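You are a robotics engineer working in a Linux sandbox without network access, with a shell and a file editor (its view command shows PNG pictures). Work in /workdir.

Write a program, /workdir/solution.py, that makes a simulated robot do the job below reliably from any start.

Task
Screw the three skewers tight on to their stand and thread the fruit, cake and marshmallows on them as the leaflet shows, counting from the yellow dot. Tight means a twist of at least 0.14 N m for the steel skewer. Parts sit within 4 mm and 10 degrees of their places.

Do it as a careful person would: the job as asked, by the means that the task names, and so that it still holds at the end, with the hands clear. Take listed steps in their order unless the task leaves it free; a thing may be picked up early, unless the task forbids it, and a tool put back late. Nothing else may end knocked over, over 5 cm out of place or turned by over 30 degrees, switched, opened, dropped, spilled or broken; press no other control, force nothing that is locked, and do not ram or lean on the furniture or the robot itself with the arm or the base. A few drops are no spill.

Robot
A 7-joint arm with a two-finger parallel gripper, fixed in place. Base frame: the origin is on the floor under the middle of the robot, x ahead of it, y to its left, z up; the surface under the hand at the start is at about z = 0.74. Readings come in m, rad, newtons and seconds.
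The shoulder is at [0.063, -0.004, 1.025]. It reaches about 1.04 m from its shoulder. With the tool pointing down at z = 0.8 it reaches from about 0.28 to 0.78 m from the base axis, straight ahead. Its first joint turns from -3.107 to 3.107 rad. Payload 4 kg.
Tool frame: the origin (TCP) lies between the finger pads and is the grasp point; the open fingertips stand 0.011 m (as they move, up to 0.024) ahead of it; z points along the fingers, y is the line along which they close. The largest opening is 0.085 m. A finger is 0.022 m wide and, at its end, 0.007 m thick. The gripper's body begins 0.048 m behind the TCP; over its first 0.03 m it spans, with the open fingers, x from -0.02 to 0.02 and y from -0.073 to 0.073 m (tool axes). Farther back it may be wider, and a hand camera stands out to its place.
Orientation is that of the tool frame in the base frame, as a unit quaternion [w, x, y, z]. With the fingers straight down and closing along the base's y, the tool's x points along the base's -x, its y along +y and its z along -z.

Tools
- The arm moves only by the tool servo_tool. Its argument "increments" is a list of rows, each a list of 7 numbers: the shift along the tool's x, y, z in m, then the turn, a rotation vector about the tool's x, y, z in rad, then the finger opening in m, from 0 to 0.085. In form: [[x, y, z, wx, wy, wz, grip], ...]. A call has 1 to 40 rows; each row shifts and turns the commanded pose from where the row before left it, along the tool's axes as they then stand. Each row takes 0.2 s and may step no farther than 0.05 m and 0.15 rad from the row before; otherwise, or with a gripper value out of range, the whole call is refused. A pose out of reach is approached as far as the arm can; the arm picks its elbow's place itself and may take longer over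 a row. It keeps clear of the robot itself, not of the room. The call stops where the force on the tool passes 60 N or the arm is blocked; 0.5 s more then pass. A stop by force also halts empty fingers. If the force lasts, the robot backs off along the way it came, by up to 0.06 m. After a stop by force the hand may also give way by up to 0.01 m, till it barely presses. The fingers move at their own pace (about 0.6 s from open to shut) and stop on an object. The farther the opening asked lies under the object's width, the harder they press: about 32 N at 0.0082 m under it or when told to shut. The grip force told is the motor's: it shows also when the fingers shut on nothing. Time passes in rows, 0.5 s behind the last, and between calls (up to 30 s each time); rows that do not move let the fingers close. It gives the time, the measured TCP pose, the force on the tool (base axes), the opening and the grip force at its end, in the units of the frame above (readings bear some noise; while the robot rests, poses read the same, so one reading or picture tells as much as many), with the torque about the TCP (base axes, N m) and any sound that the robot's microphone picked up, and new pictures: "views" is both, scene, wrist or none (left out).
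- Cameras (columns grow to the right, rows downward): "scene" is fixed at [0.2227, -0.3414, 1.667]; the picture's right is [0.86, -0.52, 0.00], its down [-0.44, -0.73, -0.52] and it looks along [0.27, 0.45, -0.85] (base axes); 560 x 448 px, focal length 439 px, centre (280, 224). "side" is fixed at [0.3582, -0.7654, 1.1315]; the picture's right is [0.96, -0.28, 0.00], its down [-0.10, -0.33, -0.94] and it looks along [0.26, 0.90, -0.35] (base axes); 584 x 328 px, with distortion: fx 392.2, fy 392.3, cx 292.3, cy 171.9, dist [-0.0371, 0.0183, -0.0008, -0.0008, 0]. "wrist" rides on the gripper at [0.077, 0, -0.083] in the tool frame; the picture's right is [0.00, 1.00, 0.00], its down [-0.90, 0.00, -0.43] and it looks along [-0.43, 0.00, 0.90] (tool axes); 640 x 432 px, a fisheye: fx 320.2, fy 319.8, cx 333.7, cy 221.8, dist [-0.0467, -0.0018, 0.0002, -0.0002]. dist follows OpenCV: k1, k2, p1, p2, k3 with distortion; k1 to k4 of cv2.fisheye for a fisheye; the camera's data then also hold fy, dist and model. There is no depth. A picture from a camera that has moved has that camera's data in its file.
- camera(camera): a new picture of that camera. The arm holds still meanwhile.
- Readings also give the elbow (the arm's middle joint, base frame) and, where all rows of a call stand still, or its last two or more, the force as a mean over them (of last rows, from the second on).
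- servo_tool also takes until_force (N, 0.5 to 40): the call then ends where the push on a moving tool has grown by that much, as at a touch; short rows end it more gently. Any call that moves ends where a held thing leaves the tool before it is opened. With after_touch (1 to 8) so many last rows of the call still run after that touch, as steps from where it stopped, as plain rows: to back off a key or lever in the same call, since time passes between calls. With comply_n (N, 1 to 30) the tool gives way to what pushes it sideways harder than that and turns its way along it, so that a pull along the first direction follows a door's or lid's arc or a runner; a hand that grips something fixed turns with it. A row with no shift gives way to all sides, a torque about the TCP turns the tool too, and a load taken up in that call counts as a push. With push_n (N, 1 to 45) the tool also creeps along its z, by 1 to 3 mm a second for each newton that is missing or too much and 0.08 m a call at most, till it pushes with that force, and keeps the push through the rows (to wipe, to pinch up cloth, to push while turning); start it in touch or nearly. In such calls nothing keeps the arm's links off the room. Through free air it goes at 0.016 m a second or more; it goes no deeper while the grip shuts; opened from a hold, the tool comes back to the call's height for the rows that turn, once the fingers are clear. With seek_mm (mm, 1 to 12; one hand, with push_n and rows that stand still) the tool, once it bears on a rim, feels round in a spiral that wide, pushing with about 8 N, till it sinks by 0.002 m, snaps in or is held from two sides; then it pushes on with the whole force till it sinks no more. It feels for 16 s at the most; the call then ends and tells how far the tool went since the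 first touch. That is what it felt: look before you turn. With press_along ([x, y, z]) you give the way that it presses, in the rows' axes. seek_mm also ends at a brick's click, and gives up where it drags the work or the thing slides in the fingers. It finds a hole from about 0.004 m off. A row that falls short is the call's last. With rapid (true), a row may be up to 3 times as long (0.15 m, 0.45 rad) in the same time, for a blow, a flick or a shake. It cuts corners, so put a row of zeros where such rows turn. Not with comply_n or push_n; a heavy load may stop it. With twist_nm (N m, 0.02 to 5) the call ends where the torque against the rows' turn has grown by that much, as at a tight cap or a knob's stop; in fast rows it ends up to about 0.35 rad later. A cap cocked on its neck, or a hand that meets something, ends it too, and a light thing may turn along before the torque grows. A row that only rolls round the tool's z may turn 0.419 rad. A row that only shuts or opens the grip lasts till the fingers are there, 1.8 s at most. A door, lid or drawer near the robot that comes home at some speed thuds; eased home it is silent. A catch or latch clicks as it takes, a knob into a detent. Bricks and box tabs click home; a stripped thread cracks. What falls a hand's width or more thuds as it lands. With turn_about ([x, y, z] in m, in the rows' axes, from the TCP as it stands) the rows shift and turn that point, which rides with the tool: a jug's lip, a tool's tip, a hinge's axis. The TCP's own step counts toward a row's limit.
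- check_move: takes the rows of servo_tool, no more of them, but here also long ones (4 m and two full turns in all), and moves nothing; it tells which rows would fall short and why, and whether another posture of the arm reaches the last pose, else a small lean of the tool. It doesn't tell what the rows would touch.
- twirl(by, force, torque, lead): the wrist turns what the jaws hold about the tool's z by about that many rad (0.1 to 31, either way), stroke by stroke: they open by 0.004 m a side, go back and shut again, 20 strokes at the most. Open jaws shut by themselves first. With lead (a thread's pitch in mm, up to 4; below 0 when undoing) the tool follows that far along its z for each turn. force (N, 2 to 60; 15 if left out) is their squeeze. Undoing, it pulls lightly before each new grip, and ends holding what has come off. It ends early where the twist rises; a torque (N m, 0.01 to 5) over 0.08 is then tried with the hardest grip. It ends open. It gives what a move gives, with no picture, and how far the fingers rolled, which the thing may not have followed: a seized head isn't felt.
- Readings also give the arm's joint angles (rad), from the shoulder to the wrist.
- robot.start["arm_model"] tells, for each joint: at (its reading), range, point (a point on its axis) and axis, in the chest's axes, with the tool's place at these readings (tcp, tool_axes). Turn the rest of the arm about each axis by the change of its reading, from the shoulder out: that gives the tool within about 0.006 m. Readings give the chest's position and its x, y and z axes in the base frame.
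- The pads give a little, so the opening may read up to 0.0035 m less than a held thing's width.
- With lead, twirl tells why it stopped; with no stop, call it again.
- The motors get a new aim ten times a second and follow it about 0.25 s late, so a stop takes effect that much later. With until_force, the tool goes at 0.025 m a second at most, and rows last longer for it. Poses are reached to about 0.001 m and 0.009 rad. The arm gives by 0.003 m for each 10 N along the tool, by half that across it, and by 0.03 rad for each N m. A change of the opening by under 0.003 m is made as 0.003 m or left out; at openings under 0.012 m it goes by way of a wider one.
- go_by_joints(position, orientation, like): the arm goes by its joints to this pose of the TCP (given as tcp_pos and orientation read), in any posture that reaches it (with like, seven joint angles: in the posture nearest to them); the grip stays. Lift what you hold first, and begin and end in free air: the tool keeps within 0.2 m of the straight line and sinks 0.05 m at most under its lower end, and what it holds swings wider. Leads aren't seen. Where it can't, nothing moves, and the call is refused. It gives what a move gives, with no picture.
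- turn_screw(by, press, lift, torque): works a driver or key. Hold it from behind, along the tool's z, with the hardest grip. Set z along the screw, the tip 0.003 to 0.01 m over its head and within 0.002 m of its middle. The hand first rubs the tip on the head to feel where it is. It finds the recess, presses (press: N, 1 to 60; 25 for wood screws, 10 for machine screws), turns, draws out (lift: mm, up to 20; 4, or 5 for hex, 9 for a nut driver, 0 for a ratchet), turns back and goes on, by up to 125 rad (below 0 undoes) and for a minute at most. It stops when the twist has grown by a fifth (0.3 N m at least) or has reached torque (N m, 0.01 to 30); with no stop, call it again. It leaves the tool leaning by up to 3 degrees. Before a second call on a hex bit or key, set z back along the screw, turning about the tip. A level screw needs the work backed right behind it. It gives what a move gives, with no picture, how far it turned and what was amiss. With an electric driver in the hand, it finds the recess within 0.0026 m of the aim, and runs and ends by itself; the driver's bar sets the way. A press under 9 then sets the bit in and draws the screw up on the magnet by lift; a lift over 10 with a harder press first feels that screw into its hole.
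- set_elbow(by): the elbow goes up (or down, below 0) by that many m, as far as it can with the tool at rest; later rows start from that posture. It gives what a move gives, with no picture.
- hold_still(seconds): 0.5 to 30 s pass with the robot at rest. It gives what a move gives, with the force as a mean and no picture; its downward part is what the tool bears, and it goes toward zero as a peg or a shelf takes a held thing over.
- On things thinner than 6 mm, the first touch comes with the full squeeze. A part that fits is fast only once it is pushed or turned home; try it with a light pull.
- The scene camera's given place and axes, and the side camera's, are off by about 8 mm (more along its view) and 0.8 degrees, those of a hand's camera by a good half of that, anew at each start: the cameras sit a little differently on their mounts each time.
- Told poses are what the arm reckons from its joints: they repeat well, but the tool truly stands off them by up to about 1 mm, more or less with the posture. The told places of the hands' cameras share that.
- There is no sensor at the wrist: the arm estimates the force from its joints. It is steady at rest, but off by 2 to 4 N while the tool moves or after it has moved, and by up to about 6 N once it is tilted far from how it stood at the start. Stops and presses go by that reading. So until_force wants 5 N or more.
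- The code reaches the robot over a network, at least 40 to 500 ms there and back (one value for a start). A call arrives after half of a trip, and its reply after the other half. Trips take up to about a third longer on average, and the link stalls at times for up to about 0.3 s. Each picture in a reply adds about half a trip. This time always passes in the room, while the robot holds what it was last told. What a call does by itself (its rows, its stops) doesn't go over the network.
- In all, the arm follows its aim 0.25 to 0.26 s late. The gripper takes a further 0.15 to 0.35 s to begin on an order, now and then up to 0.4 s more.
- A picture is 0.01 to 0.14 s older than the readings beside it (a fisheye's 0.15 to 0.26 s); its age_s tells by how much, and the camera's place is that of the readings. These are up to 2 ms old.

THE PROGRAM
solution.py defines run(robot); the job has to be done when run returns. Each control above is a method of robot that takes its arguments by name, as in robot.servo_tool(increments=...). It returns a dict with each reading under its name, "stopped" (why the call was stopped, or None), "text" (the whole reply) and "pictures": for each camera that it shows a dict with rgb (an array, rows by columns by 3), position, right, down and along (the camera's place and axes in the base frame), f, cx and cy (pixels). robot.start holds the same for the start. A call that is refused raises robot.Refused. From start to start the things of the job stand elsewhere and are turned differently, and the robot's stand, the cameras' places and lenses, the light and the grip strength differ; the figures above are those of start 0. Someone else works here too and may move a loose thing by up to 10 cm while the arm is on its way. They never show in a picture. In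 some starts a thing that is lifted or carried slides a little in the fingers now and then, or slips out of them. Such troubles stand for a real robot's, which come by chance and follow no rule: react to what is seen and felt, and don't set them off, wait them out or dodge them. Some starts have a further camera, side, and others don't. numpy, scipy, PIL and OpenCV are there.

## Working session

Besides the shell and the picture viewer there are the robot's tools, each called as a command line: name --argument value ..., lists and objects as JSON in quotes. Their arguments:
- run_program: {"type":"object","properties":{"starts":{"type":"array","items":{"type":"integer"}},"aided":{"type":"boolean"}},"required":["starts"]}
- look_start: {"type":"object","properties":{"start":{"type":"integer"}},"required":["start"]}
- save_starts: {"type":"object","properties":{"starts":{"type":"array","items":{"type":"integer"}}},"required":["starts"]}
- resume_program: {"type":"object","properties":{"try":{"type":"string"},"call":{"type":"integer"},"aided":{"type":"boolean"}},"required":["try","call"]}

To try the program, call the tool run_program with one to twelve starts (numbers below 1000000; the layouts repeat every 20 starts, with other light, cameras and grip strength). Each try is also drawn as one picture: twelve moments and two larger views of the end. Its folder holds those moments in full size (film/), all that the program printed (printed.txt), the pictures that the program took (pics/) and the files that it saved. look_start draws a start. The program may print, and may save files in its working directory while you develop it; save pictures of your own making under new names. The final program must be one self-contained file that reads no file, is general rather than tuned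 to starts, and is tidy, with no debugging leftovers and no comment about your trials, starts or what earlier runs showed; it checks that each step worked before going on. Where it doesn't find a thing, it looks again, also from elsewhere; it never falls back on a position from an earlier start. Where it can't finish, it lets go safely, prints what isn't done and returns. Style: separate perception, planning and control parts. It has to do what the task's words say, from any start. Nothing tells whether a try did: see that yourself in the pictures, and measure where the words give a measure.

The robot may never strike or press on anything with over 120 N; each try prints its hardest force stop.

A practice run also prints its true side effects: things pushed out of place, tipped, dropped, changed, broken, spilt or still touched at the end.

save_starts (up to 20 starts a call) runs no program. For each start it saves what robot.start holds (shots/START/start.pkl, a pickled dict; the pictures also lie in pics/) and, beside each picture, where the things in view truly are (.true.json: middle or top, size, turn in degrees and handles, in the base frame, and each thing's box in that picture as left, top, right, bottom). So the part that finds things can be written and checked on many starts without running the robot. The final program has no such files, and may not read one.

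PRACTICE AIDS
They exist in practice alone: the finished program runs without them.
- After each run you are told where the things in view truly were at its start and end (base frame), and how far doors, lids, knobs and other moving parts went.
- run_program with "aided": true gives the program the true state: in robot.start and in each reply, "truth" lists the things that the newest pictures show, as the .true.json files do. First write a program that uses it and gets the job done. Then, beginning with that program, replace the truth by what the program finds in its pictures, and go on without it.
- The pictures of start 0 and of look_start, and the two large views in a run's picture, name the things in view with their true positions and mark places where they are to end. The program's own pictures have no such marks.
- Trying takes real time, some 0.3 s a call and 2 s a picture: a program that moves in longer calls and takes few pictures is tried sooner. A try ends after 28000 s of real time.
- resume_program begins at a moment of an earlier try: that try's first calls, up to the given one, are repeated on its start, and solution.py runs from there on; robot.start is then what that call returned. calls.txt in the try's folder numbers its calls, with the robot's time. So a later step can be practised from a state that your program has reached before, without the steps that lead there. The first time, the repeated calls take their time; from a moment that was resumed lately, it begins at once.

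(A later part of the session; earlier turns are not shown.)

run_program --starts '[5]' --aided true

```text
start 5: the program ran to its end; ended at 757 s after 438 calls; force stops 0; side effects: none; picture: runs/021_start5/film.png
truly, at the start (base frame, m): cake cube middle [0.637, 0.404, 0.765], turned 83.0 degrees; cored strawberry middle [0.671, 0.244, 0.754], turned 178.0 degrees; marshmallow middle [0.757, 0.248, 0.753], turned 124.0 degrees; pineapple chunk middle [0.531, -0.334, 0.75], turned -70.0 degrees; melon round middle [0.466, 0.114, 0.751], turned 83.0 degrees; pineapple chunk middle [0.458, -0.229, 0.75], turned -150.0 degrees; cake cube middle [0.731, 0.348, 0.753], turned 177.0 degrees; melon round middle [0.743, 0.133, 0.751], turned 124.0 degrees; marshmallow middle [0.467, 0.309, 0.753], turned -110.0 degrees; cored strawberry middle [0.746, 0.502, 0.754], turned 0.0 degrees; melon round middle [0.528, -0.244, 0.763], turned 82.0 degrees; marshmallow middle [0.694, 0.531, 0.753], turned 35.0 degrees; cake cube middle [0.471, 0.485, 0.753], turned -107.0 degrees; cored strawberry middle [0.469, 0.366, 0.754], turned 140.0 degrees; pineapple chunk middle [0.584, -0.173, 0.762], turned 8.0 degrees; steel skewer middle [0.755, -0.181, 0.749], turned 53.0 degrees
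truly, at the end (base frame, m): cake cube middle [0.637, 0.404, 0.765], turned 83.0 degrees; cored strawberry middle [0.671, 0.244, 0.754], turned 178.0 degrees; marshmallow middle [0.757, 0.248, 0.753], turned 124.0 degrees; pineapple chunk middle [0.531, -0.334, 0.75], turned -70.0 degrees; melon round middle [0.466, 0.114, 0.751], turned 83.0 degrees; pineapple chunk middle [0.458, -0.229, 0.75], turned -150.0 degrees; cake cube middle [0.731, 0.348, 0.753], turned 177.0 degrees; melon round middle [0.743, 0.134, 0.751], turned 128.0 degrees; marshmallow middle [0.467, 0.309, 0.753], turned -110.0 degrees; cored strawberry middle [0.746, 0.502, 0.754], turned 0.0 degrees; melon round middle [0.528, -0.244, 0.763], turned 82.0 degrees; marshmallow middle [0.694, 0.531, 0.753], turned 35.0 degrees; cake cube middle [0.471, 0.485, 0.753], turned -107.0 degrees; cored strawberry middle [0.469, 0.366, 0.754], turned 140.0 degrees; pineapple chunk middle [0.585, -0.173, 0.762], turned 8.0 degrees; steel skewer middle [0.754, -0.179, 0.749], turned 125.0 degrees
```

```bash
cd /workdir && grep -A8 "Traceback" runs/021_start5/dev.txt; grep "GRIP\|KEYS" runs/021_start5/dev.txt | sed -e 's/^ *[0-9.]* GRIP //' | cut -c1-200
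```

```text
    0.0 KEYS ['stopped', 'text', 'taken', 'truth', 'pictures']
skewer 0.3 29.9/0.5 29.9/0.1 29.9/0.1 | 29.1/0.5 29.1/0.3 29.1/0.4 | 29.6/0.4 29.6/0.2 29.6/0.7
skewer 0.6 29.6/0.0 29.6/0.1 29.6/0.0 | 29.6/0.1 29.6/0.1 29.6/0.0 | 29.6/0.1 29.6/0.1 29.6/0.1
skewer 0.9 29.6/0.1 29.6/0.0 29.6/0.1 | 29.6/0.1 29.6/0.1 29.6/0.0 | 29.6/0.1 29.6/0.0 29.6/0.1
skewer 1.2 29.1/0.9 29.1/1.2 29.1/1.0 | 29.1/0.0 29.1/0.1 29.1/0.0 | 29.1/0.0 29.1/0.0 29.1/0.0
skewer 1.5 29.1/2.1 29.1/1.5 29.1/2.0 | 29.1/0.6 29.1/0.2 29.1/0.2 | 29.1/2.3 29.1/2.0 29.1/1.9
skewer 1.8 29.1/2.4 29.1/2.1 29.1/2.4 | 29.1/2.3 29.1/2.4 29.1/1.9 | 29.1/1.8 29.1/2.5 29.1/2.2
skewer 2.1 29.1/2.3 29.1/2.2 28.9/1.9 | 28.9/2.6 28.9/2.0 28.9/1.9 | 28.9/2.3 28.9/2.7 28.9/1.7
skewer 2.5 28.9/18.3 28.9/18.1 28.9/18.6 | 28.9/18.8 28.9/18.9 28.9/19.1 | 28.9/18.5 28.9/18.5 28.9/18.6
skewer 3.0 28.9/19.6 28.9/19.2 28.9/19.3 | 28.9/18.8 28.9/18.9 28.9/19.3 | 28.9/19.1 28.9/19.3 28.9/18.7
skewer 4.0 28.9/19.0 28.9/18.7 28.9/18.8 | 28.9/18.9 28.9/19.2 28.9/19.3 | 28.9/19.1 28.9/19.5 28.9/18.8
pineapple 0.3 30.7/0.4 30.7/0.2 30.7/0.1 | 30.7/0.0 30.7/0.1 30.7/0.1 | 30.7/0.0 30.7/0.1 30.7/0.0
pineapple 0.6 30.7/0.0 30.7/0.0 30.7/0.0 | 30.7/1.5 30.7/0.9 30.7/1.5 | 30.7/0.1 30.7/0.6 30.7/0.5
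pineapple 0.9 30.7/1.2 30.7/1.7 30.7/1.9 | 30.7/0.7 30.7/0.2 30.7/0.5 | 30.7/1.5 30.7/1.4 30.7/1.8
pineapple 1.2 30.7/1.5 30.7/2.4 30.7/2.0 | 30.7/2.7 30.7/2.0 30.7/2.2 | 30.7/2.2 30.7/1.9 30.7/2.0
pineapple 1.5 30.7/2.4 30.7/2.5 30.7/2.3 | 30.7/2.3 30.7/2.1 30.7/1.8 | 30.7/2.6 30.7/2.4 30.7/2.0
pineapple 1.8 30.4/1.4 30.4/3.1 30.4/3.4 | 30.4/2.9 30.4/3.4 30.4/2.9 | 30.4/3.2 30.4/2.9 30.4/3.0
pineapple 2.1 30.4/5.4 30.4/5.9 30.4/5.6 | 30.4/5.6 30.4/5.5 30.4/5.2 | 30.4/6.0 30.4/5.4 30.4/6.0
pineapple 2.5 30.4/4.9 30.4/5.4 30.4/5.0 | 30.4/5.5 30.4/5.8 30.4/5.5 | 30.4/5.5 30.4/5.5 30.4/5.3
pineapple 3.0 29.9/7.5 29.9/7.0 29.9/7.3 | 29.9/7.0 29.9/6.0 29.9/6.5 | 29.9/6.5 29.9/6.2 29.9/7.0
pineapple 4.0 29.9/8.8 29.9/9.0 29.9/8.1 | 29.9/9.5 29.9/9.9 29.9/9.7 | 29.9/10.1 29.9/9.6 29.9/10.0
melon 0.3 31.2/0.0 31.2/0.0 31.2/0.1 | 31.2/0.1 31.2/0.1 31.2/0.0 | 31.2/0.0 31.2/0.0 31.2/0.1
melon 0.6 30.4/0.0 30.4/0.0 30.4/0.0 | 30.4/0.0 30.4/0.1 30.4/0.1 | 30.4/0.1 30.4/0.1 30.4/0.1
melon 0.9 30.4/0.1 30.4/0.0 30.4/0.0 | 30.4/0.1 30.4/0.0 30.4/0.1 | 30.4/0.1 30.4/0.1 30.4/0.0
melon 1.2 30.4/0.2 30.4/0.0 30.4/0.1 | 30.4/0.0 30.4/0.0 30.4/0.1 | 30.4/0.0 30.4/0.1 30.4/0.0
melon 1.5 30.4/0.0 30.4/0.0 30.4/0.1 | 30.4/0.0 30.4/0.0 30.4/0.1 | 30.4/0.1 30.4/0.0 30.4/0.0
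melon 1.8 29.9/0.8 29.9/1.1 29.9/1.0 | 29.9/0.1 29.9/0.1 29.9/0.0 | 29.9/0.0 29.9/0.0 29.9/0.0
melon 2.1 29.6/1.7 29.6/1.0 29.6/1.3 | 29.9/0.9 29.9/0.3 29.9/1.1 | 29.9/0.0 29.9/0.1 29.9/0.1
melon 2.5 29.6/1.5 29.6/0.9 29.6/1.2 | 29.1/1.6 29.1/1.2 29.1/1.9 | 29.6/1.0 29.6/1.3 29.6/0.8
melon 3.0 32.0/0.1 28.9/1.8 28.9/1.8 | 29.6/1.3 29.6/1.5 29.6/0.7 | 29.1/1.7 29.1/1.7 29.1/1.6
melon 4.0 28.9/3.3 28.9/3.4 28.9/3.2 | 28.3/4.7 28.3/4.5 28.3/4.6 | 28.9/3.2 28.9/2.6 28.9/2.8
```

```bash
cd /workdir; wc -l src/*; cat src/a_geom.py src/b1_view.py
```

```text
  133 src/a_geom.py
  240 src/b1_view.py
  221 src/b2_things.py
  138 src/b3_food.py
  210 src/b4_scene.py
  204 src/c_plan1.py
  329 src/c_plan2.py
  151 src/d_ctrl.py
  364 src/e_job.py
 1990 total
"""Screw three skewers on to their stand and thread fruit, cake and marshmallows on them.

Parts: geometry, perception (hand camera), planning (arm, grasps, routes), control, the job.
Lengths are in m, angles in rad, places in the robot's base frame unless said otherwise.
"""
import itertools
from dataclasses import dataclass, field, replace
from functools import cache, partial

import cv2
import numpy as np
from scipy import ndimage
from scipy.optimize import least_squares
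from scipy.spatial.transform import Rotation

# ======================================================================================
# Geometry
# ======================================================================================

UP = np.array([0.0, 0.0, 1.0])


def unit(v):
    v = np.asarray(v, float)
    return v / (np.linalg.norm(v, axis=-1, keepdims=True) + 1e-12)


def wrap(angle, period=2 * np.pi):
    return (angle + period / 2) % period - period / 2


def turn(vector):
    """Rotation matrix (or a stack of them) of a rotation vector."""
    return Rotation.from_rotvec(vector).as_matrix()


def turn_between(a, b):
    """Rotation vector, in the axes of a, that turns frame a into frame b."""
    return Rotation.from_matrix(a.T @ b).as_rotvec()


def about(axis, angle):
    """Rotation matrices about the x, y or z axis (0, 1, 2) for any array of angles."""
    angle = np.asarray(angle, float)
    return turn(angle.reshape(-1, 1) * np.eye(3)[axis]).reshape(angle.shape + (3, 3))


def heading(azimuth):
    return np.array([np.cos(azimuth), np.sin(azimuth), 0.0])


def frame_along(axis, hint=(1.0, 0.0, 0.0)):
    """A frame whose z is the axis and whose x lies as near the hint as it can."""
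    z = unit(axis)
    if abs(z @ unit(hint)) > 0.99:
        hint = np.eye(3)[np.argmin(np.abs(z))]
    y = unit(np.cross(z, hint))
    return np.column_stack([np.cross(y, z), y, z])


@dataclass
class Pose:
    p: np.ndarray
    R: np.ndarray = field(default_factory=lambda: np.eye(3))

    def __matmul__(self, other):
        return Pose(self.p + self.R @ other.p, self.R @ other.R)

    def inverse(self):
        return Pose(-self.R.T @ self.p, self.R.T)

    def apply(self, points):
        return np.asarray(points) @ self.R.T + self.p

    def local(self, points):
        return (np.asarray(points) - self.p) @ self.R

    def shifted(self, by):
        return Pose(self.p + by, self.R)

    def nudged(self, step):
        """Shifted by step[:3] and turned by step[3:], both in the base's axes."""
        return Pose(self.p + step[:3], turn(step[3:6]) @ self.R)

    @property
    def axis(self):
        return self.R[:, 2]


def tool_axes(azimuth, lean):
    """Fingers down, the camera's side toward the azimuth; then the fingers lean that way."""
    return about(2, azimuth) @ about(1, -lean) @ np.diag([1.0, -1.0, -1.0])


@dataclass
class Solid:
    """A prism along its z with rounded corners and edges; all things are made of these."""
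    pose: Pose
    half: tuple
    corner: float = 0.0
    edge: float = 0.0

    def distance(self, points):
        q = np.abs(self.pose.local(points)) - self.half
        side = _corner_distance(q[..., 0], q[..., 1], self.corner)
        return _corner_distance(side, q[..., 2], self.edge)


def _corner_distance(a, b, radius):
    a, b = a + radius, b + radius
    outside = np.hypot(np.maximum(a, 0), np.maximum(b, 0))
    return outside + np.minimum(np.maximum(a, b), 0) - radius


def cylinder(start, end, radius, edge=0.0):
    start, end = np.asarray(start, float), np.asarray(end, float)
    half = (radius, radius, np.linalg.norm(end - start) / 2)
    return Solid(Pose((start + end) / 2, frame_along(end - start)), half, radius, edge)


def balls(radius, xs, ys, zs):
    """Rows (x, y, z, radius) of balls on a grid; whatever the arm moves is made of these."""
    return np.array([(*c, radius) for c in itertools.product(xs, ys, zs)])


def chain(radius, start, end, count):
    return np.column_stack([np.linspace(start, end, count), np.full(count, radius)])


def moved(pose, shape):
    return np.column_stack([pose.apply(shape[:, :3]), shape[:, 3]])


# ======================================================================================
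# Perception: pictures, and fitting known shapes to their edges
# ======================================================================================

# Each material's colour as a line from pale to deep: log(red / green) and log(blue / green),
# counted from the table's own colour so that the light's and the camera's cast drop out.
PALETTE = {
    "table": ((0.0, 0.0), (-0.03, -0.08)),
    "grey": ((0.12, 0.10), (0.20, 0.06)),
    "board": ((0.31, -0.16), (0.41, -0.32)),
    "cake": ((0.50, -0.40), (0.62, -0.75)),
    "pineapple": ((0.18, -0.50), (0.33, -1.50)),
    "melon": ((-0.03, -0.32), (-0.20, -1.20)),
    "strawberry": ((0.55, 0.05), (1.70, 0.0)),
}
BLEED = {"cake": -1.1, "pineapple": 0.25}    # pixels by which a material's mask outgrows the thing


class View:
    """One picture of the hand's fisheye camera, with the place it was taken from."""

    def __init__(self, picture, tool, opening, mount):
        axes = np.column_stack([picture[name] for name in ("right", "down", "along")])
        self.told = Pose(np.array(picture["position"]), Rotation.from_matrix(axes).as_matrix())
        self.tool, self.opening = tool, opening
        self.focal = np.array([picture["f"], picture["fy"]])
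        self.centre = np.array([picture["cx"], picture["cy"]])
        self.bend = np.poly1d([*picture["dist"][3::-1], 1.0])
        rgb = cv2.GaussianBlur(picture["rgb"].astype(np.float32), (0, 0), 0.7) + 6
        self.opponents = rgb @ np.float32([[2, -2, 0], [0, -2, 2], [0.4, 0.4, 0.2]]).T
        logs = np.log(rgb)
        self.colours = np.dstack([logs[..., 0] - logs[..., 1], logs[..., 2] - logs[..., 1], logs.max(-1)])
        self.lit = cv2.erode(self.lens_circle(picture["rgb"]), np.ones((9, 9)), borderValue=0)
        self.settle(mount)

    def settle(self, mount):
        """Corrects the camera's told place by its mount's error, and marks what the hand hides."""
        self.pose, self.open = self.told @ mount, self.lit.copy()
        shape = hand_balls(self.opening)
        self.hide(moved(self.tool, shape[(shape[:, 2] > -0.07) & (shape[:, 0] >= -0.015)]))

    def hide(self, shape, margin=0.003):
        """Marks the pixels that balls (x, y, z, radius) cover."""
        sizes = self.focal[0] * (shape[:, 3] + margin) / np.linalg.norm(shape[:, :3] - self.pose.p, axis=1)
        for pixel, size in zip(self.project(shape[:, :3]).round().astype(int).tolist(), sizes):
            cv2.circle(self.open, pixel, int(size), 0, -1)

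    @staticmethod
    def lens_circle(rgb):
        bright = cv2.morphologyEx((rgb.max(-1) > 24).astype(np.uint8), cv2.MORPH_OPEN, np.ones((5, 5)))
        return cv2.fillConvexPoly(np.zeros_like(bright), cv2.convexHull(cv2.findNonZero(bright)), 1)

    def project(self, points):
        q = self.pose.local(points)
        off = np.hypot(q[..., 0], q[..., 1]) + 1e-12
        angle = np.minimum(np.arctan2(off, q[..., 2]), 1.8)
        return q[..., :2] * (angle * self.bend(angle ** 2) / off)[..., None] * self.focal + self.centre

    def rays(self, pixels):
        flat = (np.asarray(pixels, float) - self.centre) / self.focal
        angle = off = np.linalg.norm(flat, axis=-1, keepdims=True) + 1e-12
        for _ in range(6):
            angle = off / self.bend(angle ** 2)
        return np.concatenate([flat * np.sin(angle) / off, np.cos(angle)], -1) @ self.pose.R.T

    def on_level(self, pixels, z):
        rays = self.rays(pixels)
        return self.pose.p + rays * (z - self.pose.p[2]) / np.minimum(rays[..., 2:], -1e-3)

    def read(self, image, pixels):
        """An image's values at an array of pixel places; zero outside the picture."""
        rows = np.asarray(pixels, np.float32).reshape(-1, pixels.shape[-2], 2)
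        values = cv2.remap(image, rows, None, cv2.INTER_LINEAR)
        return values.reshape(pixels.shape[:-1] + image.shape[2:])

    def shows(self, points):
        return self.read(self.open, self.project(np.atleast_2d(points))) > 0

    def sort_colours(self, tint):
        """Counts the colours from the table's and gives each pixel the nearest material."""
        chroma = self.colours[..., :2] - np.float32(tint)
        distances = []
        for pale, deep in np.float32(list(PALETTE.values())):
            span = deep - pale
            share = np.clip((chroma - pale) @ span / (span @ span), 0, 1)
            distances.append(np.square(chroma - pale - share[..., None] * span) @ np.ones(2, np.float32))
        self.materials, self.likenesses = np.argmin(distances, 0).astype(np.uint8), {}
        table = self.colours[..., 2][(self.materials == 0) & (self.open > 0)]
        light = self.colours[..., 2] - (np.percentile(table, 60) if table.size else np.log(128))
        self.colours = np.dstack([chroma, light]).astype(np.float32)

    def mask(self, *materials):
        return np.isin(self.materials, [list(PALETTE).index(name) for name in materials]).astype(np.uint8)

    def likeness(self, material):
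        """A material's mask with a soft rim, drawn back by as much as its colour bleeds."""
        if material not in self.likenesses:
            mask = self.mask(material)
            depth = cv2.distanceTransform(mask, cv2.DIST_L2, 5) - cv2.distanceTransform(1 - mask, cv2.DIST_L2, 5)
            depth = cv2.GaussianBlur(depth + 0.5 - mask, (0, 0), 0.8) - BLEED.get(material, 0.4)
            self.likenesses[material] = 0.5 + 0.5 * np.tanh(depth / 1.1)
        return self.likenesses[material]

    def sharpness(self, point):
        """Pixels to the metre at a point; zero where the view does not show it well."""
        ray = point - self.pose.p
        distance = np.linalg.norm(ray)
        return self.focal[0] / distance * (self.shows(point)[0] and ray[2] < -0.55 * distance)


def table_tint(views, level):
    """The commonest colour on the table's level."""
    grid = np.mgrid[0.36:0.8:0.01, -0.6:0.6:0.01, level:level + 1].reshape(3, -1).T
    chroma = np.vstack([view.read(view.colours, view.project(grid))[view.shows(grid), :2] for view in views])
    tint = np.median(chroma, 0)
    for radius in (0.1, 0.06, 0.04):
        tint = np.median(chroma[np.linalg.norm(chroma - tint, axis=1) < radius], 0)
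    return tint


def best_views(views, point, count):
    ranked = sorted(views, key=lambda view: -view.sharpness(point))[:count]
    return [view for view in ranked if view.sharpness(point) > 0]


def lathe(rings, core=(0.0, 0.0), count=32):
    """Surface points of rings (radius, z) drawn round the corners of a core rectangle."""
    angles = (np.arange(count) + 0.5) * 2 * np.pi / count
    circle = np.column_stack([np.cos(angles), np.sin(angles)])
    return np.vstack([np.column_stack([np.sign(circle) * core + radius * circle, np.full(count, z)])
                      for radius, z in rings])


def evenly(corners, lengths, spacing):
    """Evenly spaced points round a polygon whose sides have these lengths, and its directions there."""
    sides, ends = np.roll(corners, -1, 0) - corners, np.concatenate([[0], np.cumsum(lengths)])
    places = np.interp(np.arange(0, ends[-1], spacing), ends, np.arange(len(ends)))
    index = places.astype(int)
    return corners[index] + (places - index)[:, None] * sides[index], unit(sides[index])


def outline(view, points, count=40):
    """Points on the outline of a convex body, and the outline's directions there."""
    q = (points - view.pose.p) @ frame_along(points.mean(0) - view.pose.p)
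    flat = q[:, :2] / np.maximum(q[:, 2:], 1e-3)
    hull = cv2.convexHull(np.float32(flat * 1000), returnPoints=False)[:, 0]
    lengths = np.linalg.norm(np.roll(flat[hull], -1, 0) - flat[hull], axis=1)
    return evenly(points[hull], lengths, lengths.sum() / (count - 0.01))


def circle(pose, radius, count=16):
    """Points on a circle about a pose's z, and the circle's directions there."""
    ring = lathe([(1.0, 0.0)], count=count)
    return pose.apply(radius * ring), np.cross(UP, ring) @ pose.R.T


@dataclass
class Edges:
    """Model points matched to a picture's edges."""
    points: np.ndarray
    slopes: np.ndarray      # pixels across the edge for each metre that a point moves
    offsets: np.ndarray     # pixels from each point to the edge that was found
    weights: np.ndarray

    @classmethod
    def match(cls, view, points, directions, reach, material=None, bounding=False):
        """Looks across each point for an edge; bounding points prefer the end of the material."""
        pixels = view.project(points)
        jacobian = (view.project(points[:, None] + 1e-5 * np.eye(3)) - pixels[:, None]) / 1e-5
        along = unit(np.einsum("ni,nij->nj", directions, jacobian))
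        across = along[:, ::-1] * (1, -1)
        steps = np.arange(-reach - 1.5, reach + 1.6, 0.5)
        lines = pixels[:, None] + steps[:, None] * across[:, None]
        colours = sum(view.read(view.opponents, lines + k * along[:, None]) for k in (-1, 0, 1))
        change = np.linalg.norm(colours[:, 4:] - colours[:, :-4], axis=-1)
        change /= colours[..., 2].mean(1, keepdims=True) + 20
        if np.any(bounding):
            inside = view.read(view.likeness(material), lines[bounding])
            change[bounding] = 0.5 * np.tanh(change[bounding]) + 0.7 * np.abs(inside[:, 4:] - inside[:, :-4])
        steps = steps[2:-2]
        peaks = (change[:, 1:-1] >= change[:, :-2]) & (change[:, 1:-1] > change[:, 2:])
        merit = peaks * np.minimum(change[:, 1:-1], 0.8) * np.exp(-0.5 * (steps[1:-1] / reach) ** 2)
        best, rows = np.argmax(merit, 1) + 1, np.arange(len(points))
        before, top, after = (change[rows, best + k] for k in (-1, 0, 1))
        offsets = steps[best] + np.clip(0.25 * (after - before) / (2 * top - before - after + 1e-9), -0.5, 0.5)
        weights = peaks.any(1) * np.clip((top - 0.08) / 0.25, 0, 1)
        return cls(points, np.einsum("nij,nj->ni", jacobian, across), offsets, weights)

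    def pose_rows(self, centre):
        """How the offsets shrink as the body shifts, and turns about its centre."""
        return np.hstack([self.slopes, np.cross(self.points - centre, self.slopes)])

    def agreement(self):
        return self.weights * np.exp(-0.5 * (self.offsets / 0.8) ** 2)


def robust_step(rows, offsets, weights, scale, stiffness, pull):
    """Least squares that ignores outliers, with springs that pull each unknown toward a value."""
    step = np.zeros(rows.shape[1])
    for _ in range(4):
        trust = weights / (1 + ((offsets - rows @ step) / scale) ** 2)
        step = np.linalg.solve(rows.T @ (rows * trust[:, None]) + np.diag(stiffness),
                               rows.T @ (trust * offsets) + stiffness * pull)
    return step


def match_edges(model, pose, views, reach):
    """The edges of a model at a pose, for each view that shows some of them.

    A model's contours are two lists of (points, directions): where its material ends, and others.
    """
    found = []
    for view in views:
        bounds, others = model.contours(view, pose)
        points, directions = (np.vstack(part) for part in zip(*bounds, *others))
        bounding = np.arange(len(points)) < sum(len(part) for part, _ in bounds)
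        seen = view.shows(points)
        if seen.sum() > 4:
            found.append((view, Edges.match(view, points[seen], directions[seen], reach,
                                            model.material, bounding[seen])))
    return found


def fit_pose(model, pose, views, freedom, reaches=(4, 3, 2, 2), axes=np.eye(3)):
    """Moves a model on to the pictures' edges; gives its pose and the share of edges that agree.

    The freedom tells how far it may be expected to shift along the three axes and turn about them.
    """
    first, stiffness, basis = pose, 10 / np.square(freedom), np.kron(np.eye(2), axes)
    for reach in reaches:
        edges = [e for _, e in match_edges(model, pose, views, reach)]
        if not edges:
            return pose, 0.0
        back = np.concatenate([first.p - pose.p, pose.R @ turn_between(pose.R, first.R)])
        pose = pose.nudged(basis @ robust_step(
            np.vstack([e.pose_rows(pose.p) for e in edges]) @ basis, np.concatenate([e.offsets for e in edges]),
            np.concatenate([e.weights for e in edges]), reach / 3, stiffness, back @ basis))
    return pose, np.concatenate([e.agreement() for e in edges]).mean()
```

```bash
cd /workdir; cat src/b2_things.py src/b3_food.py
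```

```text
class Chart:
    """The table seen from straight above: for each material, the share of views that show it."""

    CELL, CORNER, SHAPE = 0.002, np.array([0.28, -0.9]), (380, 900)

    def __init__(self, views, level):
        cells = np.indices(self.SHAPE).transpose(1, 2, 0)
        self.points = points = np.dstack([self.place(cells), np.full(self.SHAPE, level)])
        self.votes = np.zeros((len(PALETTE), *self.SHAPE), np.float32)
        self.light = np.zeros(self.SHAPE, np.float32)
        for view in views:
            pixels = view.project(points).astype(np.float32)
            height = view.pose.p[2] - level
            steep = height / np.linalg.norm(points - view.pose.p, axis=-1)
            weight = view.read(view.open, pixels) * (steep > 0.55) * steep ** 10 / height ** 2
            materials = cv2.remap(view.materials, pixels, None, cv2.INTER_NEAREST)
            self.votes += weight * (materials == np.arange(len(PALETTE))[:, None, None])
            self.light += weight * view.read(view.colours[..., 2], pixels)
        total = self.votes.sum(0)
        self.votes /= total + 1e-9
        self.light /= total + 1e-9
        self.seen = total > 0
        self.on_table = np.zeros(self.SHAPE, np.uint8)
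        table = cv2.findNonZero(self.thick(self.share("table") > 0.7, 0.04).astype(np.uint8))
        if table is not None:
            cv2.fillConvexPoly(self.on_table, cv2.convexHull(table), 1)

    def place(self, cells):
        return self.CORNER + self.CELL * np.asarray(cells)

    def read(self, image, points):
        cells = (np.asarray(points)[..., :2] - self.CORNER) / self.CELL
        return ndimage.map_coordinates(image, np.moveaxis(cells, -1, 0), order=1, output=np.float32)

    def share(self, material):
        return self.votes[list(PALETTE).index(material)]

    def disc(self, width):
        return cv2.getStructuringElement(cv2.MORPH_ELLIPSE, (int(width / self.CELL) | 1,) * 2)

    def thick(self, mask, thinnest):
        return cv2.morphologyEx(mask.astype(np.uint8), cv2.MORPH_OPEN, self.disc(thinnest)) > 0

    def patches(self, mask, thinnest):
        """The places (n, 2) of each connected patch of a mask, once its thin parts are gone."""
        labels, count = ndimage.label(self.thick(mask, thinnest))
        return [self.place(np.argwhere(labels == k + 1)) for k in range(count)]

    def spots(self, image, least, allowed):
        """Places where an image is bright over about a piece's size, the plainest first."""
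        inner, outer = (cv2.filter2D(image, -1, disc / disc.sum())
                        for disc in (self.disc(0.022), self.disc(0.064)))
        merit = (inner - outer) * allowed
        cells, found = np.indices(self.SHAPE).transpose(1, 2, 0), []
        while merit.max() > least and len(found) < 12:
            best = np.unravel_index(np.argmax(merit), self.SHAPE)
            merit[np.linalg.norm(cells - best, axis=-1) < 0.024 / self.CELL] = 0
            found.append(self.place(best))
        return found

    def covered(self, solid, margin):
        """The cells that a solid stands on."""
        flat = replace(solid, half=(*solid.half[:2], 1.0))
        return flat.distance(self.points) < margin


def rectangle(places):
    """Middle, half sizes and turn of the least rectangle round some places; its y is the long way."""
    middle, sides, angle = cv2.minAreaRect(np.float32(places * 1000))
    angle = np.radians(angle) + (np.pi / 2 if sides[0] > sides[1] else 0.0)
    return np.array(middle) / 1000, np.sort(sides) / 2000, angle


class Stand:
    """The tray with three studs. Its frame lies on the table; the yellow dot is at its +y end."""

    material = "grey"
    HALF, CORNER, TOP = (0.055, 0.130), 0.030, 0.016
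    DOT, DOT_RADIUS = np.array([-0.030, 0.108, 0.0163]), 0.010
    STUDS = np.array([(0.0, y, 0.016) for y in (0.080, 0.0, -0.080)])
    STUD_HEIGHT, STUD_RADIUS = 0.011, 0.0033

    def __init__(self, pose):
        self.pose = pose
        self.bare = np.ones(len(self.STUDS), bool)
        self.stacks = [[] for _ in self.STUDS]
        corners = lathe([(self.CORNER, self.TOP)], np.subtract(self.HALF, self.CORNER))
        self.rim = evenly(corners, np.linalg.norm(np.roll(corners, -1, 0) - corners, axis=1), 0.008)

    def contours(self, view, pose):
        points, directions = pose.apply(self.rim[0]), self.rim[1] @ pose.R.T
        far = (np.cross(directions, UP) * (view.pose.p - points)).sum(1) < 0.02
        studs = [circle(pose @ Pose(stud + self.STUD_HEIGHT * UP), self.STUD_RADIUS, 12)
                 for stud in self.STUDS[self.bare]]
        dot = circle(pose @ Pose(self.DOT), self.DOT_RADIUS, 48)
        return [], [(points[far], directions[far]), dot, *studs]

    def seat(self, number, height=0.0):
        """The pose at some height over a stud's foot, with the stand's axes."""
        return self.pose @ Pose(self.STUDS[number] + height * UP)

    def filled(self, number, layers=None):
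        """How high over its stud's foot a skewer's knob and pieces reach."""
        return SKEWER.KNOB_HEIGHT + sum(food.height for food in self.stacks[number][:layers])

    def place_of(self, number, layer, food):
        return self.seat(number, self.filled(number, layer) + food.height / 2)

    def load(self):
        """The kinds and poses of all that the stand carries."""
        return ([(SKEWER, self.seat(k)) for k in np.flatnonzero(~self.bare)]
                + [(food, self.place_of(k, layer, food))
                   for k, stack in enumerate(self.stacks) for layer, food in enumerate(stack)])

    def tray(self):
        return Solid(self.pose @ Pose(self.TOP / 2 * UP), (*self.HALF, self.TOP / 2), self.CORNER)

    def solids(self):
        studs = [cylinder(self.seat(k).p, self.seat(k, self.STUD_HEIGHT).p, 0.004)
                 for k in np.flatnonzero(self.bare)]
        return [self.tray(), *studs, *(solid for kind, pose in self.load() for solid in kind.solids(pose))]

    def confirm(self, views, leeway=0.003):
        """Fits the stand to new views; tells whether they show it at or near its place."""
        pose, agreement = fit_pose(self, self.pose, views, (leeway, leeway, 1e-4, 1e-4, 1e-4, 4 * leeway),
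                                   (6, 4, 3, 2, 2))
        if agreement > 0.35:
            self.pose = pose
        return agreement > 0.35

    def dot_pixel(self, view, reach=2.0):
        """The middle of the yellow blob that lies within so many of its radii of the dot's place."""
        dot = self.pose @ Pose(self.DOT)
        size = self.DOT_RADIUS * view.sharpness(dot.p)
        if not size or not view.shows(circle(dot, 1.5 * self.DOT_RADIUS, 8)[0]).all():
            return None
        yellow = view.mask("pineapple", "cake", "board") & (view.colours[..., 2] > -0.45)
        _, _, stats, middles = cv2.connectedComponentsWithStats(yellow)
        misses = np.linalg.norm(middles - view.project(dot.p), axis=1)
        misses[np.abs(stats[:, cv2.CC_STAT_AREA] / (np.pi * size ** 2) - 1) > 0.6] = np.inf
        return middles[np.argmin(misses)] if misses.min() < reach * size else None

    def add(self, kind, number):
        if kind is SKEWER:
            self.bare[number] = False
        else:
            self.stacks[number].append(kind)

    def find_next(self, food, number, view):
        """The piece that a view shows on top of a stack; None if it is not there."""
        place = self.place_of(number, None, food)
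        seen = best_of([Thing.fit(food, place @ Pose(np.zeros(3), about(2, yaw)), [view],
                                  (0.002, 0.002, 0.001, 0.01, 0.01, 0.3)) for yaw in (0.0, 0.3, -0.3)])
        return seen if seen.score > 0.45 and seen.share([view]) > 0.6 else None

    def follow(self, views):
        """Finds the stand again in views of the whole table, wherever it now is."""
        if not self.confirm(views) and (found := Stand.find(views, self.pose.p[2])):
            self.pose = found.pose
        return self.confirm(views)

    @classmethod
    def find(cls, views, level):
        chart = Chart(views, level + cls.TOP)
        dots = [patch.mean(0) for patch in chart.patches(chart.share("pineapple") > 0.4, 0.008)]
        dark = (chart.share("grey") > 0.5) & (chart.light < -0.25)
        for patch in chart.patches(ndimage.binary_fill_holes(dark) & chart.on_table, 0.05):
            middle, half, angle = rectangle(patch)
            if np.abs(half - cls.HALF).max() < 0.015:
                for yaw in (angle, angle + np.pi):
                    pose = Pose(np.array([*middle, level]), about(2, yaw))
                    if any(np.linalg.norm(dot - pose.apply(cls.DOT)[:2]) < 0.016 for dot in dots):
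                        return cls(pose)
        return None


MOUNT_DOUBT = np.repeat([0.004, 0.006], 3)


def mount_pose(error):
    return Pose(error[:3], turn(error[3:6]))


def calibrate_on_dot(stand, views):
    """Moves the stand to where the views' rays to its dot meet; gives the mount's error, roughly."""
    sightings = [(view, pixel) for view in views if (pixel := stand.dot_pixel(view)) is not None]
    if len(sightings) < 3:
        return np.zeros(6)

    def misses(unknowns):
        for view, _ in sightings:
            view.pose = view.told @ mount_pose(unknowns)
        return np.concatenate([(view.project(unknowns[6:]) - pixel) / 0.3 for view, pixel in sightings]
                              + [unknowns[:6] / MOUNT_DOUBT])

    dot = stand.pose.apply(stand.DOT)
    found = least_squares(misses, np.concatenate([np.zeros(6), dot]), x_scale=0.001, loss="soft_l1").x
    stand.pose = stand.pose.shifted(found[6:] - dot)
    return found[:6]


def calibrate(stand, views):
    """Finds the camera's true place on the hand and the stand's pose; tells how well they fit."""
    level, error = stand.pose.p[2], calibrate_on_dot(stand, views)
    if abs(stand.pose.p[2] - level) < 0.007:
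        stand.pose.p[2] = level
    stiffness = 0.1 / np.square([1, 1, 1e-5, 1e-5, 1e-5, 1, *MOUNT_DOUBT])
    for reach in (4, 3, 2, 2, 1.5, 1.5):
        for view in views:
            view.settle(mount_pose(error))
        found = match_edges(stand, stand.pose, views, reach)
        rows = [np.hstack([edges.pose_rows(stand.pose.p),
                           -edges.pose_rows(view.pose.p) @ np.kron(np.eye(2), view.pose.R)])
                for view, edges in found]
        step = robust_step(np.vstack(rows), np.concatenate([e.offsets for _, e in found]),
                           np.concatenate([e.weights for _, e in found]), reach / 3, stiffness,
                           np.concatenate([np.zeros(6), -error]))
        stand.pose, error = stand.pose.nudged(step[:6]), error + step[6:]
    return mount_pose(error), np.concatenate([e.agreement() for _, e in found]).mean()


def rounded(radius, height, edge):
    """Rings of a cylinder with rounded edges."""
    return [(radius - edge * (1 - np.cos(a)), side * (height / 2 - edge * (1 - np.sin(a))))
            for side in (1, -1) for a in np.linspace(0, np.pi / 2, 4)]


class Food:
    """A kind of piece: a body with a hole along its z. The jaws squeeze it by a little."""

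    HOLE = 0.004

    def __init__(self, name, material, rings, core, squeeze):
        self.name, self.material, self.squeeze = name, material, squeeze
        self.points = lathe(rings, (core, core))
        self.corner, top = np.max(rings, 0)
        self.width, self.height = 2 * (self.corner + core), 2 * top
        self.square = core > 0
        self.belly = [z for radius, z in rings if radius == self.corner]
        self.has_top = len(self.belly) == 1
        self.slope = 0.2 * self.has_top

    def hole_rims(self, view, pose):
        """The hole's near rim, and what shows of its far rim through the hole."""
        eye = pose.local(view.pose.p)
        top = np.sign(eye[2]) * self.height / 2
        if abs(eye[2] - top) < 0.35 * np.linalg.norm(eye):
            return []
        near, (far, directions) = (circle(pose @ Pose(z * UP), self.HOLE, 12) for z in (top, -top))
        through = pose.local(far) + (eye - pose.local(far)) * 2 * top / (eye[2] + top)
        shown = np.linalg.norm(through[:, :2], axis=1) < self.HOLE - 2.5 / view.focal[0] * np.linalg.norm(eye)
        return [near, (far[shown], directions[shown])]

    def contours(self, view, pose):
        return [outline(view, pose.apply(self.points))], self.hole_rims(view, pose)

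    def colour_share(self, view, pose):
        """How much of the body's place in a view has this kind's colour; None if it is hidden."""
        points = pose.p + 0.7 * (outline(view, pose.apply(self.points), 20)[0] - pose.p)
        shown = view.shows(points)
        if shown.mean() < 0.7:
            return None
        return view.read(view.mask(self.material), view.project(points))[shown].mean()

    def hole_darkness(self, view, pose):
        """How much darker the hole's place is than the face round it; None if it faces away."""
        rims = self.hole_rims(view, pose)
        if not rims:
            return None
        rim = rims[0][0]
        inner, outer = (view.read(view.colours[..., 2], view.project(rim.mean(0) + k * (rim - rim.mean(0))))
                        for k in (0.5, 1.6))
        return np.median(outer) - np.median(inner)

    def score(self, pose, views, agreement):
        darkness = [d for view in views if (d := self.hole_darkness(view, pose)) is not None]
        return agreement + 0.3 * (np.clip(np.mean(darkness) / 0.4, -0.5, 1) if darkness else 0.3)

    def solids(self, pose):
        return [Solid(pose, (self.width / 2, self.width / 2, self.height / 2), self.corner, 0.003)]

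    def shape(self):
        """Balls that fill the body."""
        x, z = self.width / 2 - 0.009, self.height / 2 - 0.009
        x *= 1.0 if self.square else 0.8
        return np.vstack([balls(0.009, (-x, x), (-x, x), (-z, z)), [(0, 0, 0, self.height / 2)]])

    def resting(self, place, level):
        """Poses in which a piece may rest at a place: upright, on its side, or in some odd way."""
        upright = [about(2, yaw) for yaw in np.radians([0, 30, 60] if self.square else [0])]
        azimuths = np.arange(0, 2 * np.pi, np.pi / 6)
        lying = [about(2, azimuth) @ about(1, np.pi / 2 + self.slope)
                 for azimuth in azimuths[:12 if self.has_top else 6]]
        odd = [about(2, azimuth) @ about(1, 0.5) @ R for azimuth in azimuths[::2] for R in upright]
        odd += [about(0, np.pi)] * self.has_top
        return [[Pose(np.array([*place, level - (self.points @ R[2]).min()]), R) for R in group]
                for group in (upright, lying, odd)]


FOODS = {food.name: food for food in (
    Food("cake", "cake", rounded(0.0040, 0.026, 0.002), 0.0100, 0.0012),
    Food("pineapple", "pineapple", rounded(0.0090, 0.020, 0.003), 0.0065, 0.0010),
    Food("melon", "melon", rounded(0.0157, 0.022, 0.003), 0.0, 0.0014),
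    Food("marshmallow", "grey", rounded(0.0144, 0.026, 0.004), 0.0, 0.0013),
    Food("strawberry", "strawberry", [(0.0115, -0.014), (0.0143, -0.010), (0.0153, -0.004), (0.0143, 0.003),
                                      (0.0122, 0.009), (0.0088, 0.014)], 0.0, 0.0011))}


class Skewer:
    """A steel rod on a round knob. Its frame is at the knob's foot, with z toward the tip."""

    name, material = "skewer", "grey"
    square, has_top, slope = False, True, 0.093
    KNOB_RADIUS, KNOB_HEIGHT, ROD_RADIUS, LENGTH = 0.015, 0.020, 0.0024, 0.162
    points = np.vstack([lathe(rounded(KNOB_RADIUS, KNOB_HEIGHT, 0.001)) + KNOB_HEIGHT / 2 * UP, LENGTH * UP])

    def rod_edges(self, view, pose):
        middle = pose.apply(np.arange(0.030, self.LENGTH - 0.014, 0.005)[:, None] * UP)
        aside = self.ROD_RADIUS * unit(np.cross(pose.axis, middle - view.pose.p))
        return [(middle + side * aside, np.tile(pose.axis, (len(middle), 1))) for side in (1, -1)]

    def contours(self, view, pose):
        return [outline(view, pose.apply(self.points[:-1])), *self.rod_edges(view, pose)], []

    def colour_share(self, view, pose):
        """How much of the rod, which mirrors its surroundings, stands out from both sides; None if it is hidden."""
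        (left, _), (right, _) = self.rod_edges(view, pose)
        points = left + np.array([-1.0, 2.0, 0.0, 0.25, 0.5, 0.75, 1.0])[:, None, None] * (right - left)
        shown = view.shows(points).all(0)
        if shown.mean() < 0.3:
            return None
        colours = view.read(view.colours, view.project(points))
        contrast = (np.abs(colours[2:, None] - colours[:2]) @ (2, 2, 1)).min(1).max(0)
        return np.mean(contrast[shown] > 0.2)

    def score(self, pose, views, agreement):
        return agreement

    def solids(self, pose):
        foot, neck, tip = pose.apply(np.outer([0, self.KNOB_HEIGHT, self.LENGTH], UP))
        return [cylinder(foot, neck, self.KNOB_RADIUS), cylinder(neck, tip, self.ROD_RADIUS)]

    def shape(self):
        knob = lathe([(self.KNOB_RADIUS - 0.005, z) for z in (0.005, 0.015)], count=8)
        return np.vstack([np.column_stack([knob, np.full(len(knob), 0.005)]),
                          chain(self.ROD_RADIUS, self.KNOB_HEIGHT * UP, (self.LENGTH - 0.002) * UP, 16)])

    def lying(self, knob, azimuth, level_at):
        """The pose in which it lies with the middle of its knob over a place."""
        middle = np.array([*knob, level_at(knob) + self.KNOB_RADIUS])
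        spans = np.linspace(0.03, self.LENGTH - self.KNOB_HEIGHT / 2, 12)
        slope = max((level_at(knob + span * heading(azimuth)[:2]) + 0.001 - middle[2]) / span for span in spans)
        axis = unit(heading(azimuth) + slope * UP)
        return Pose(middle - self.KNOB_HEIGHT / 2 * axis, frame_along(axis, UP))


SKEWER = Skewer()
```

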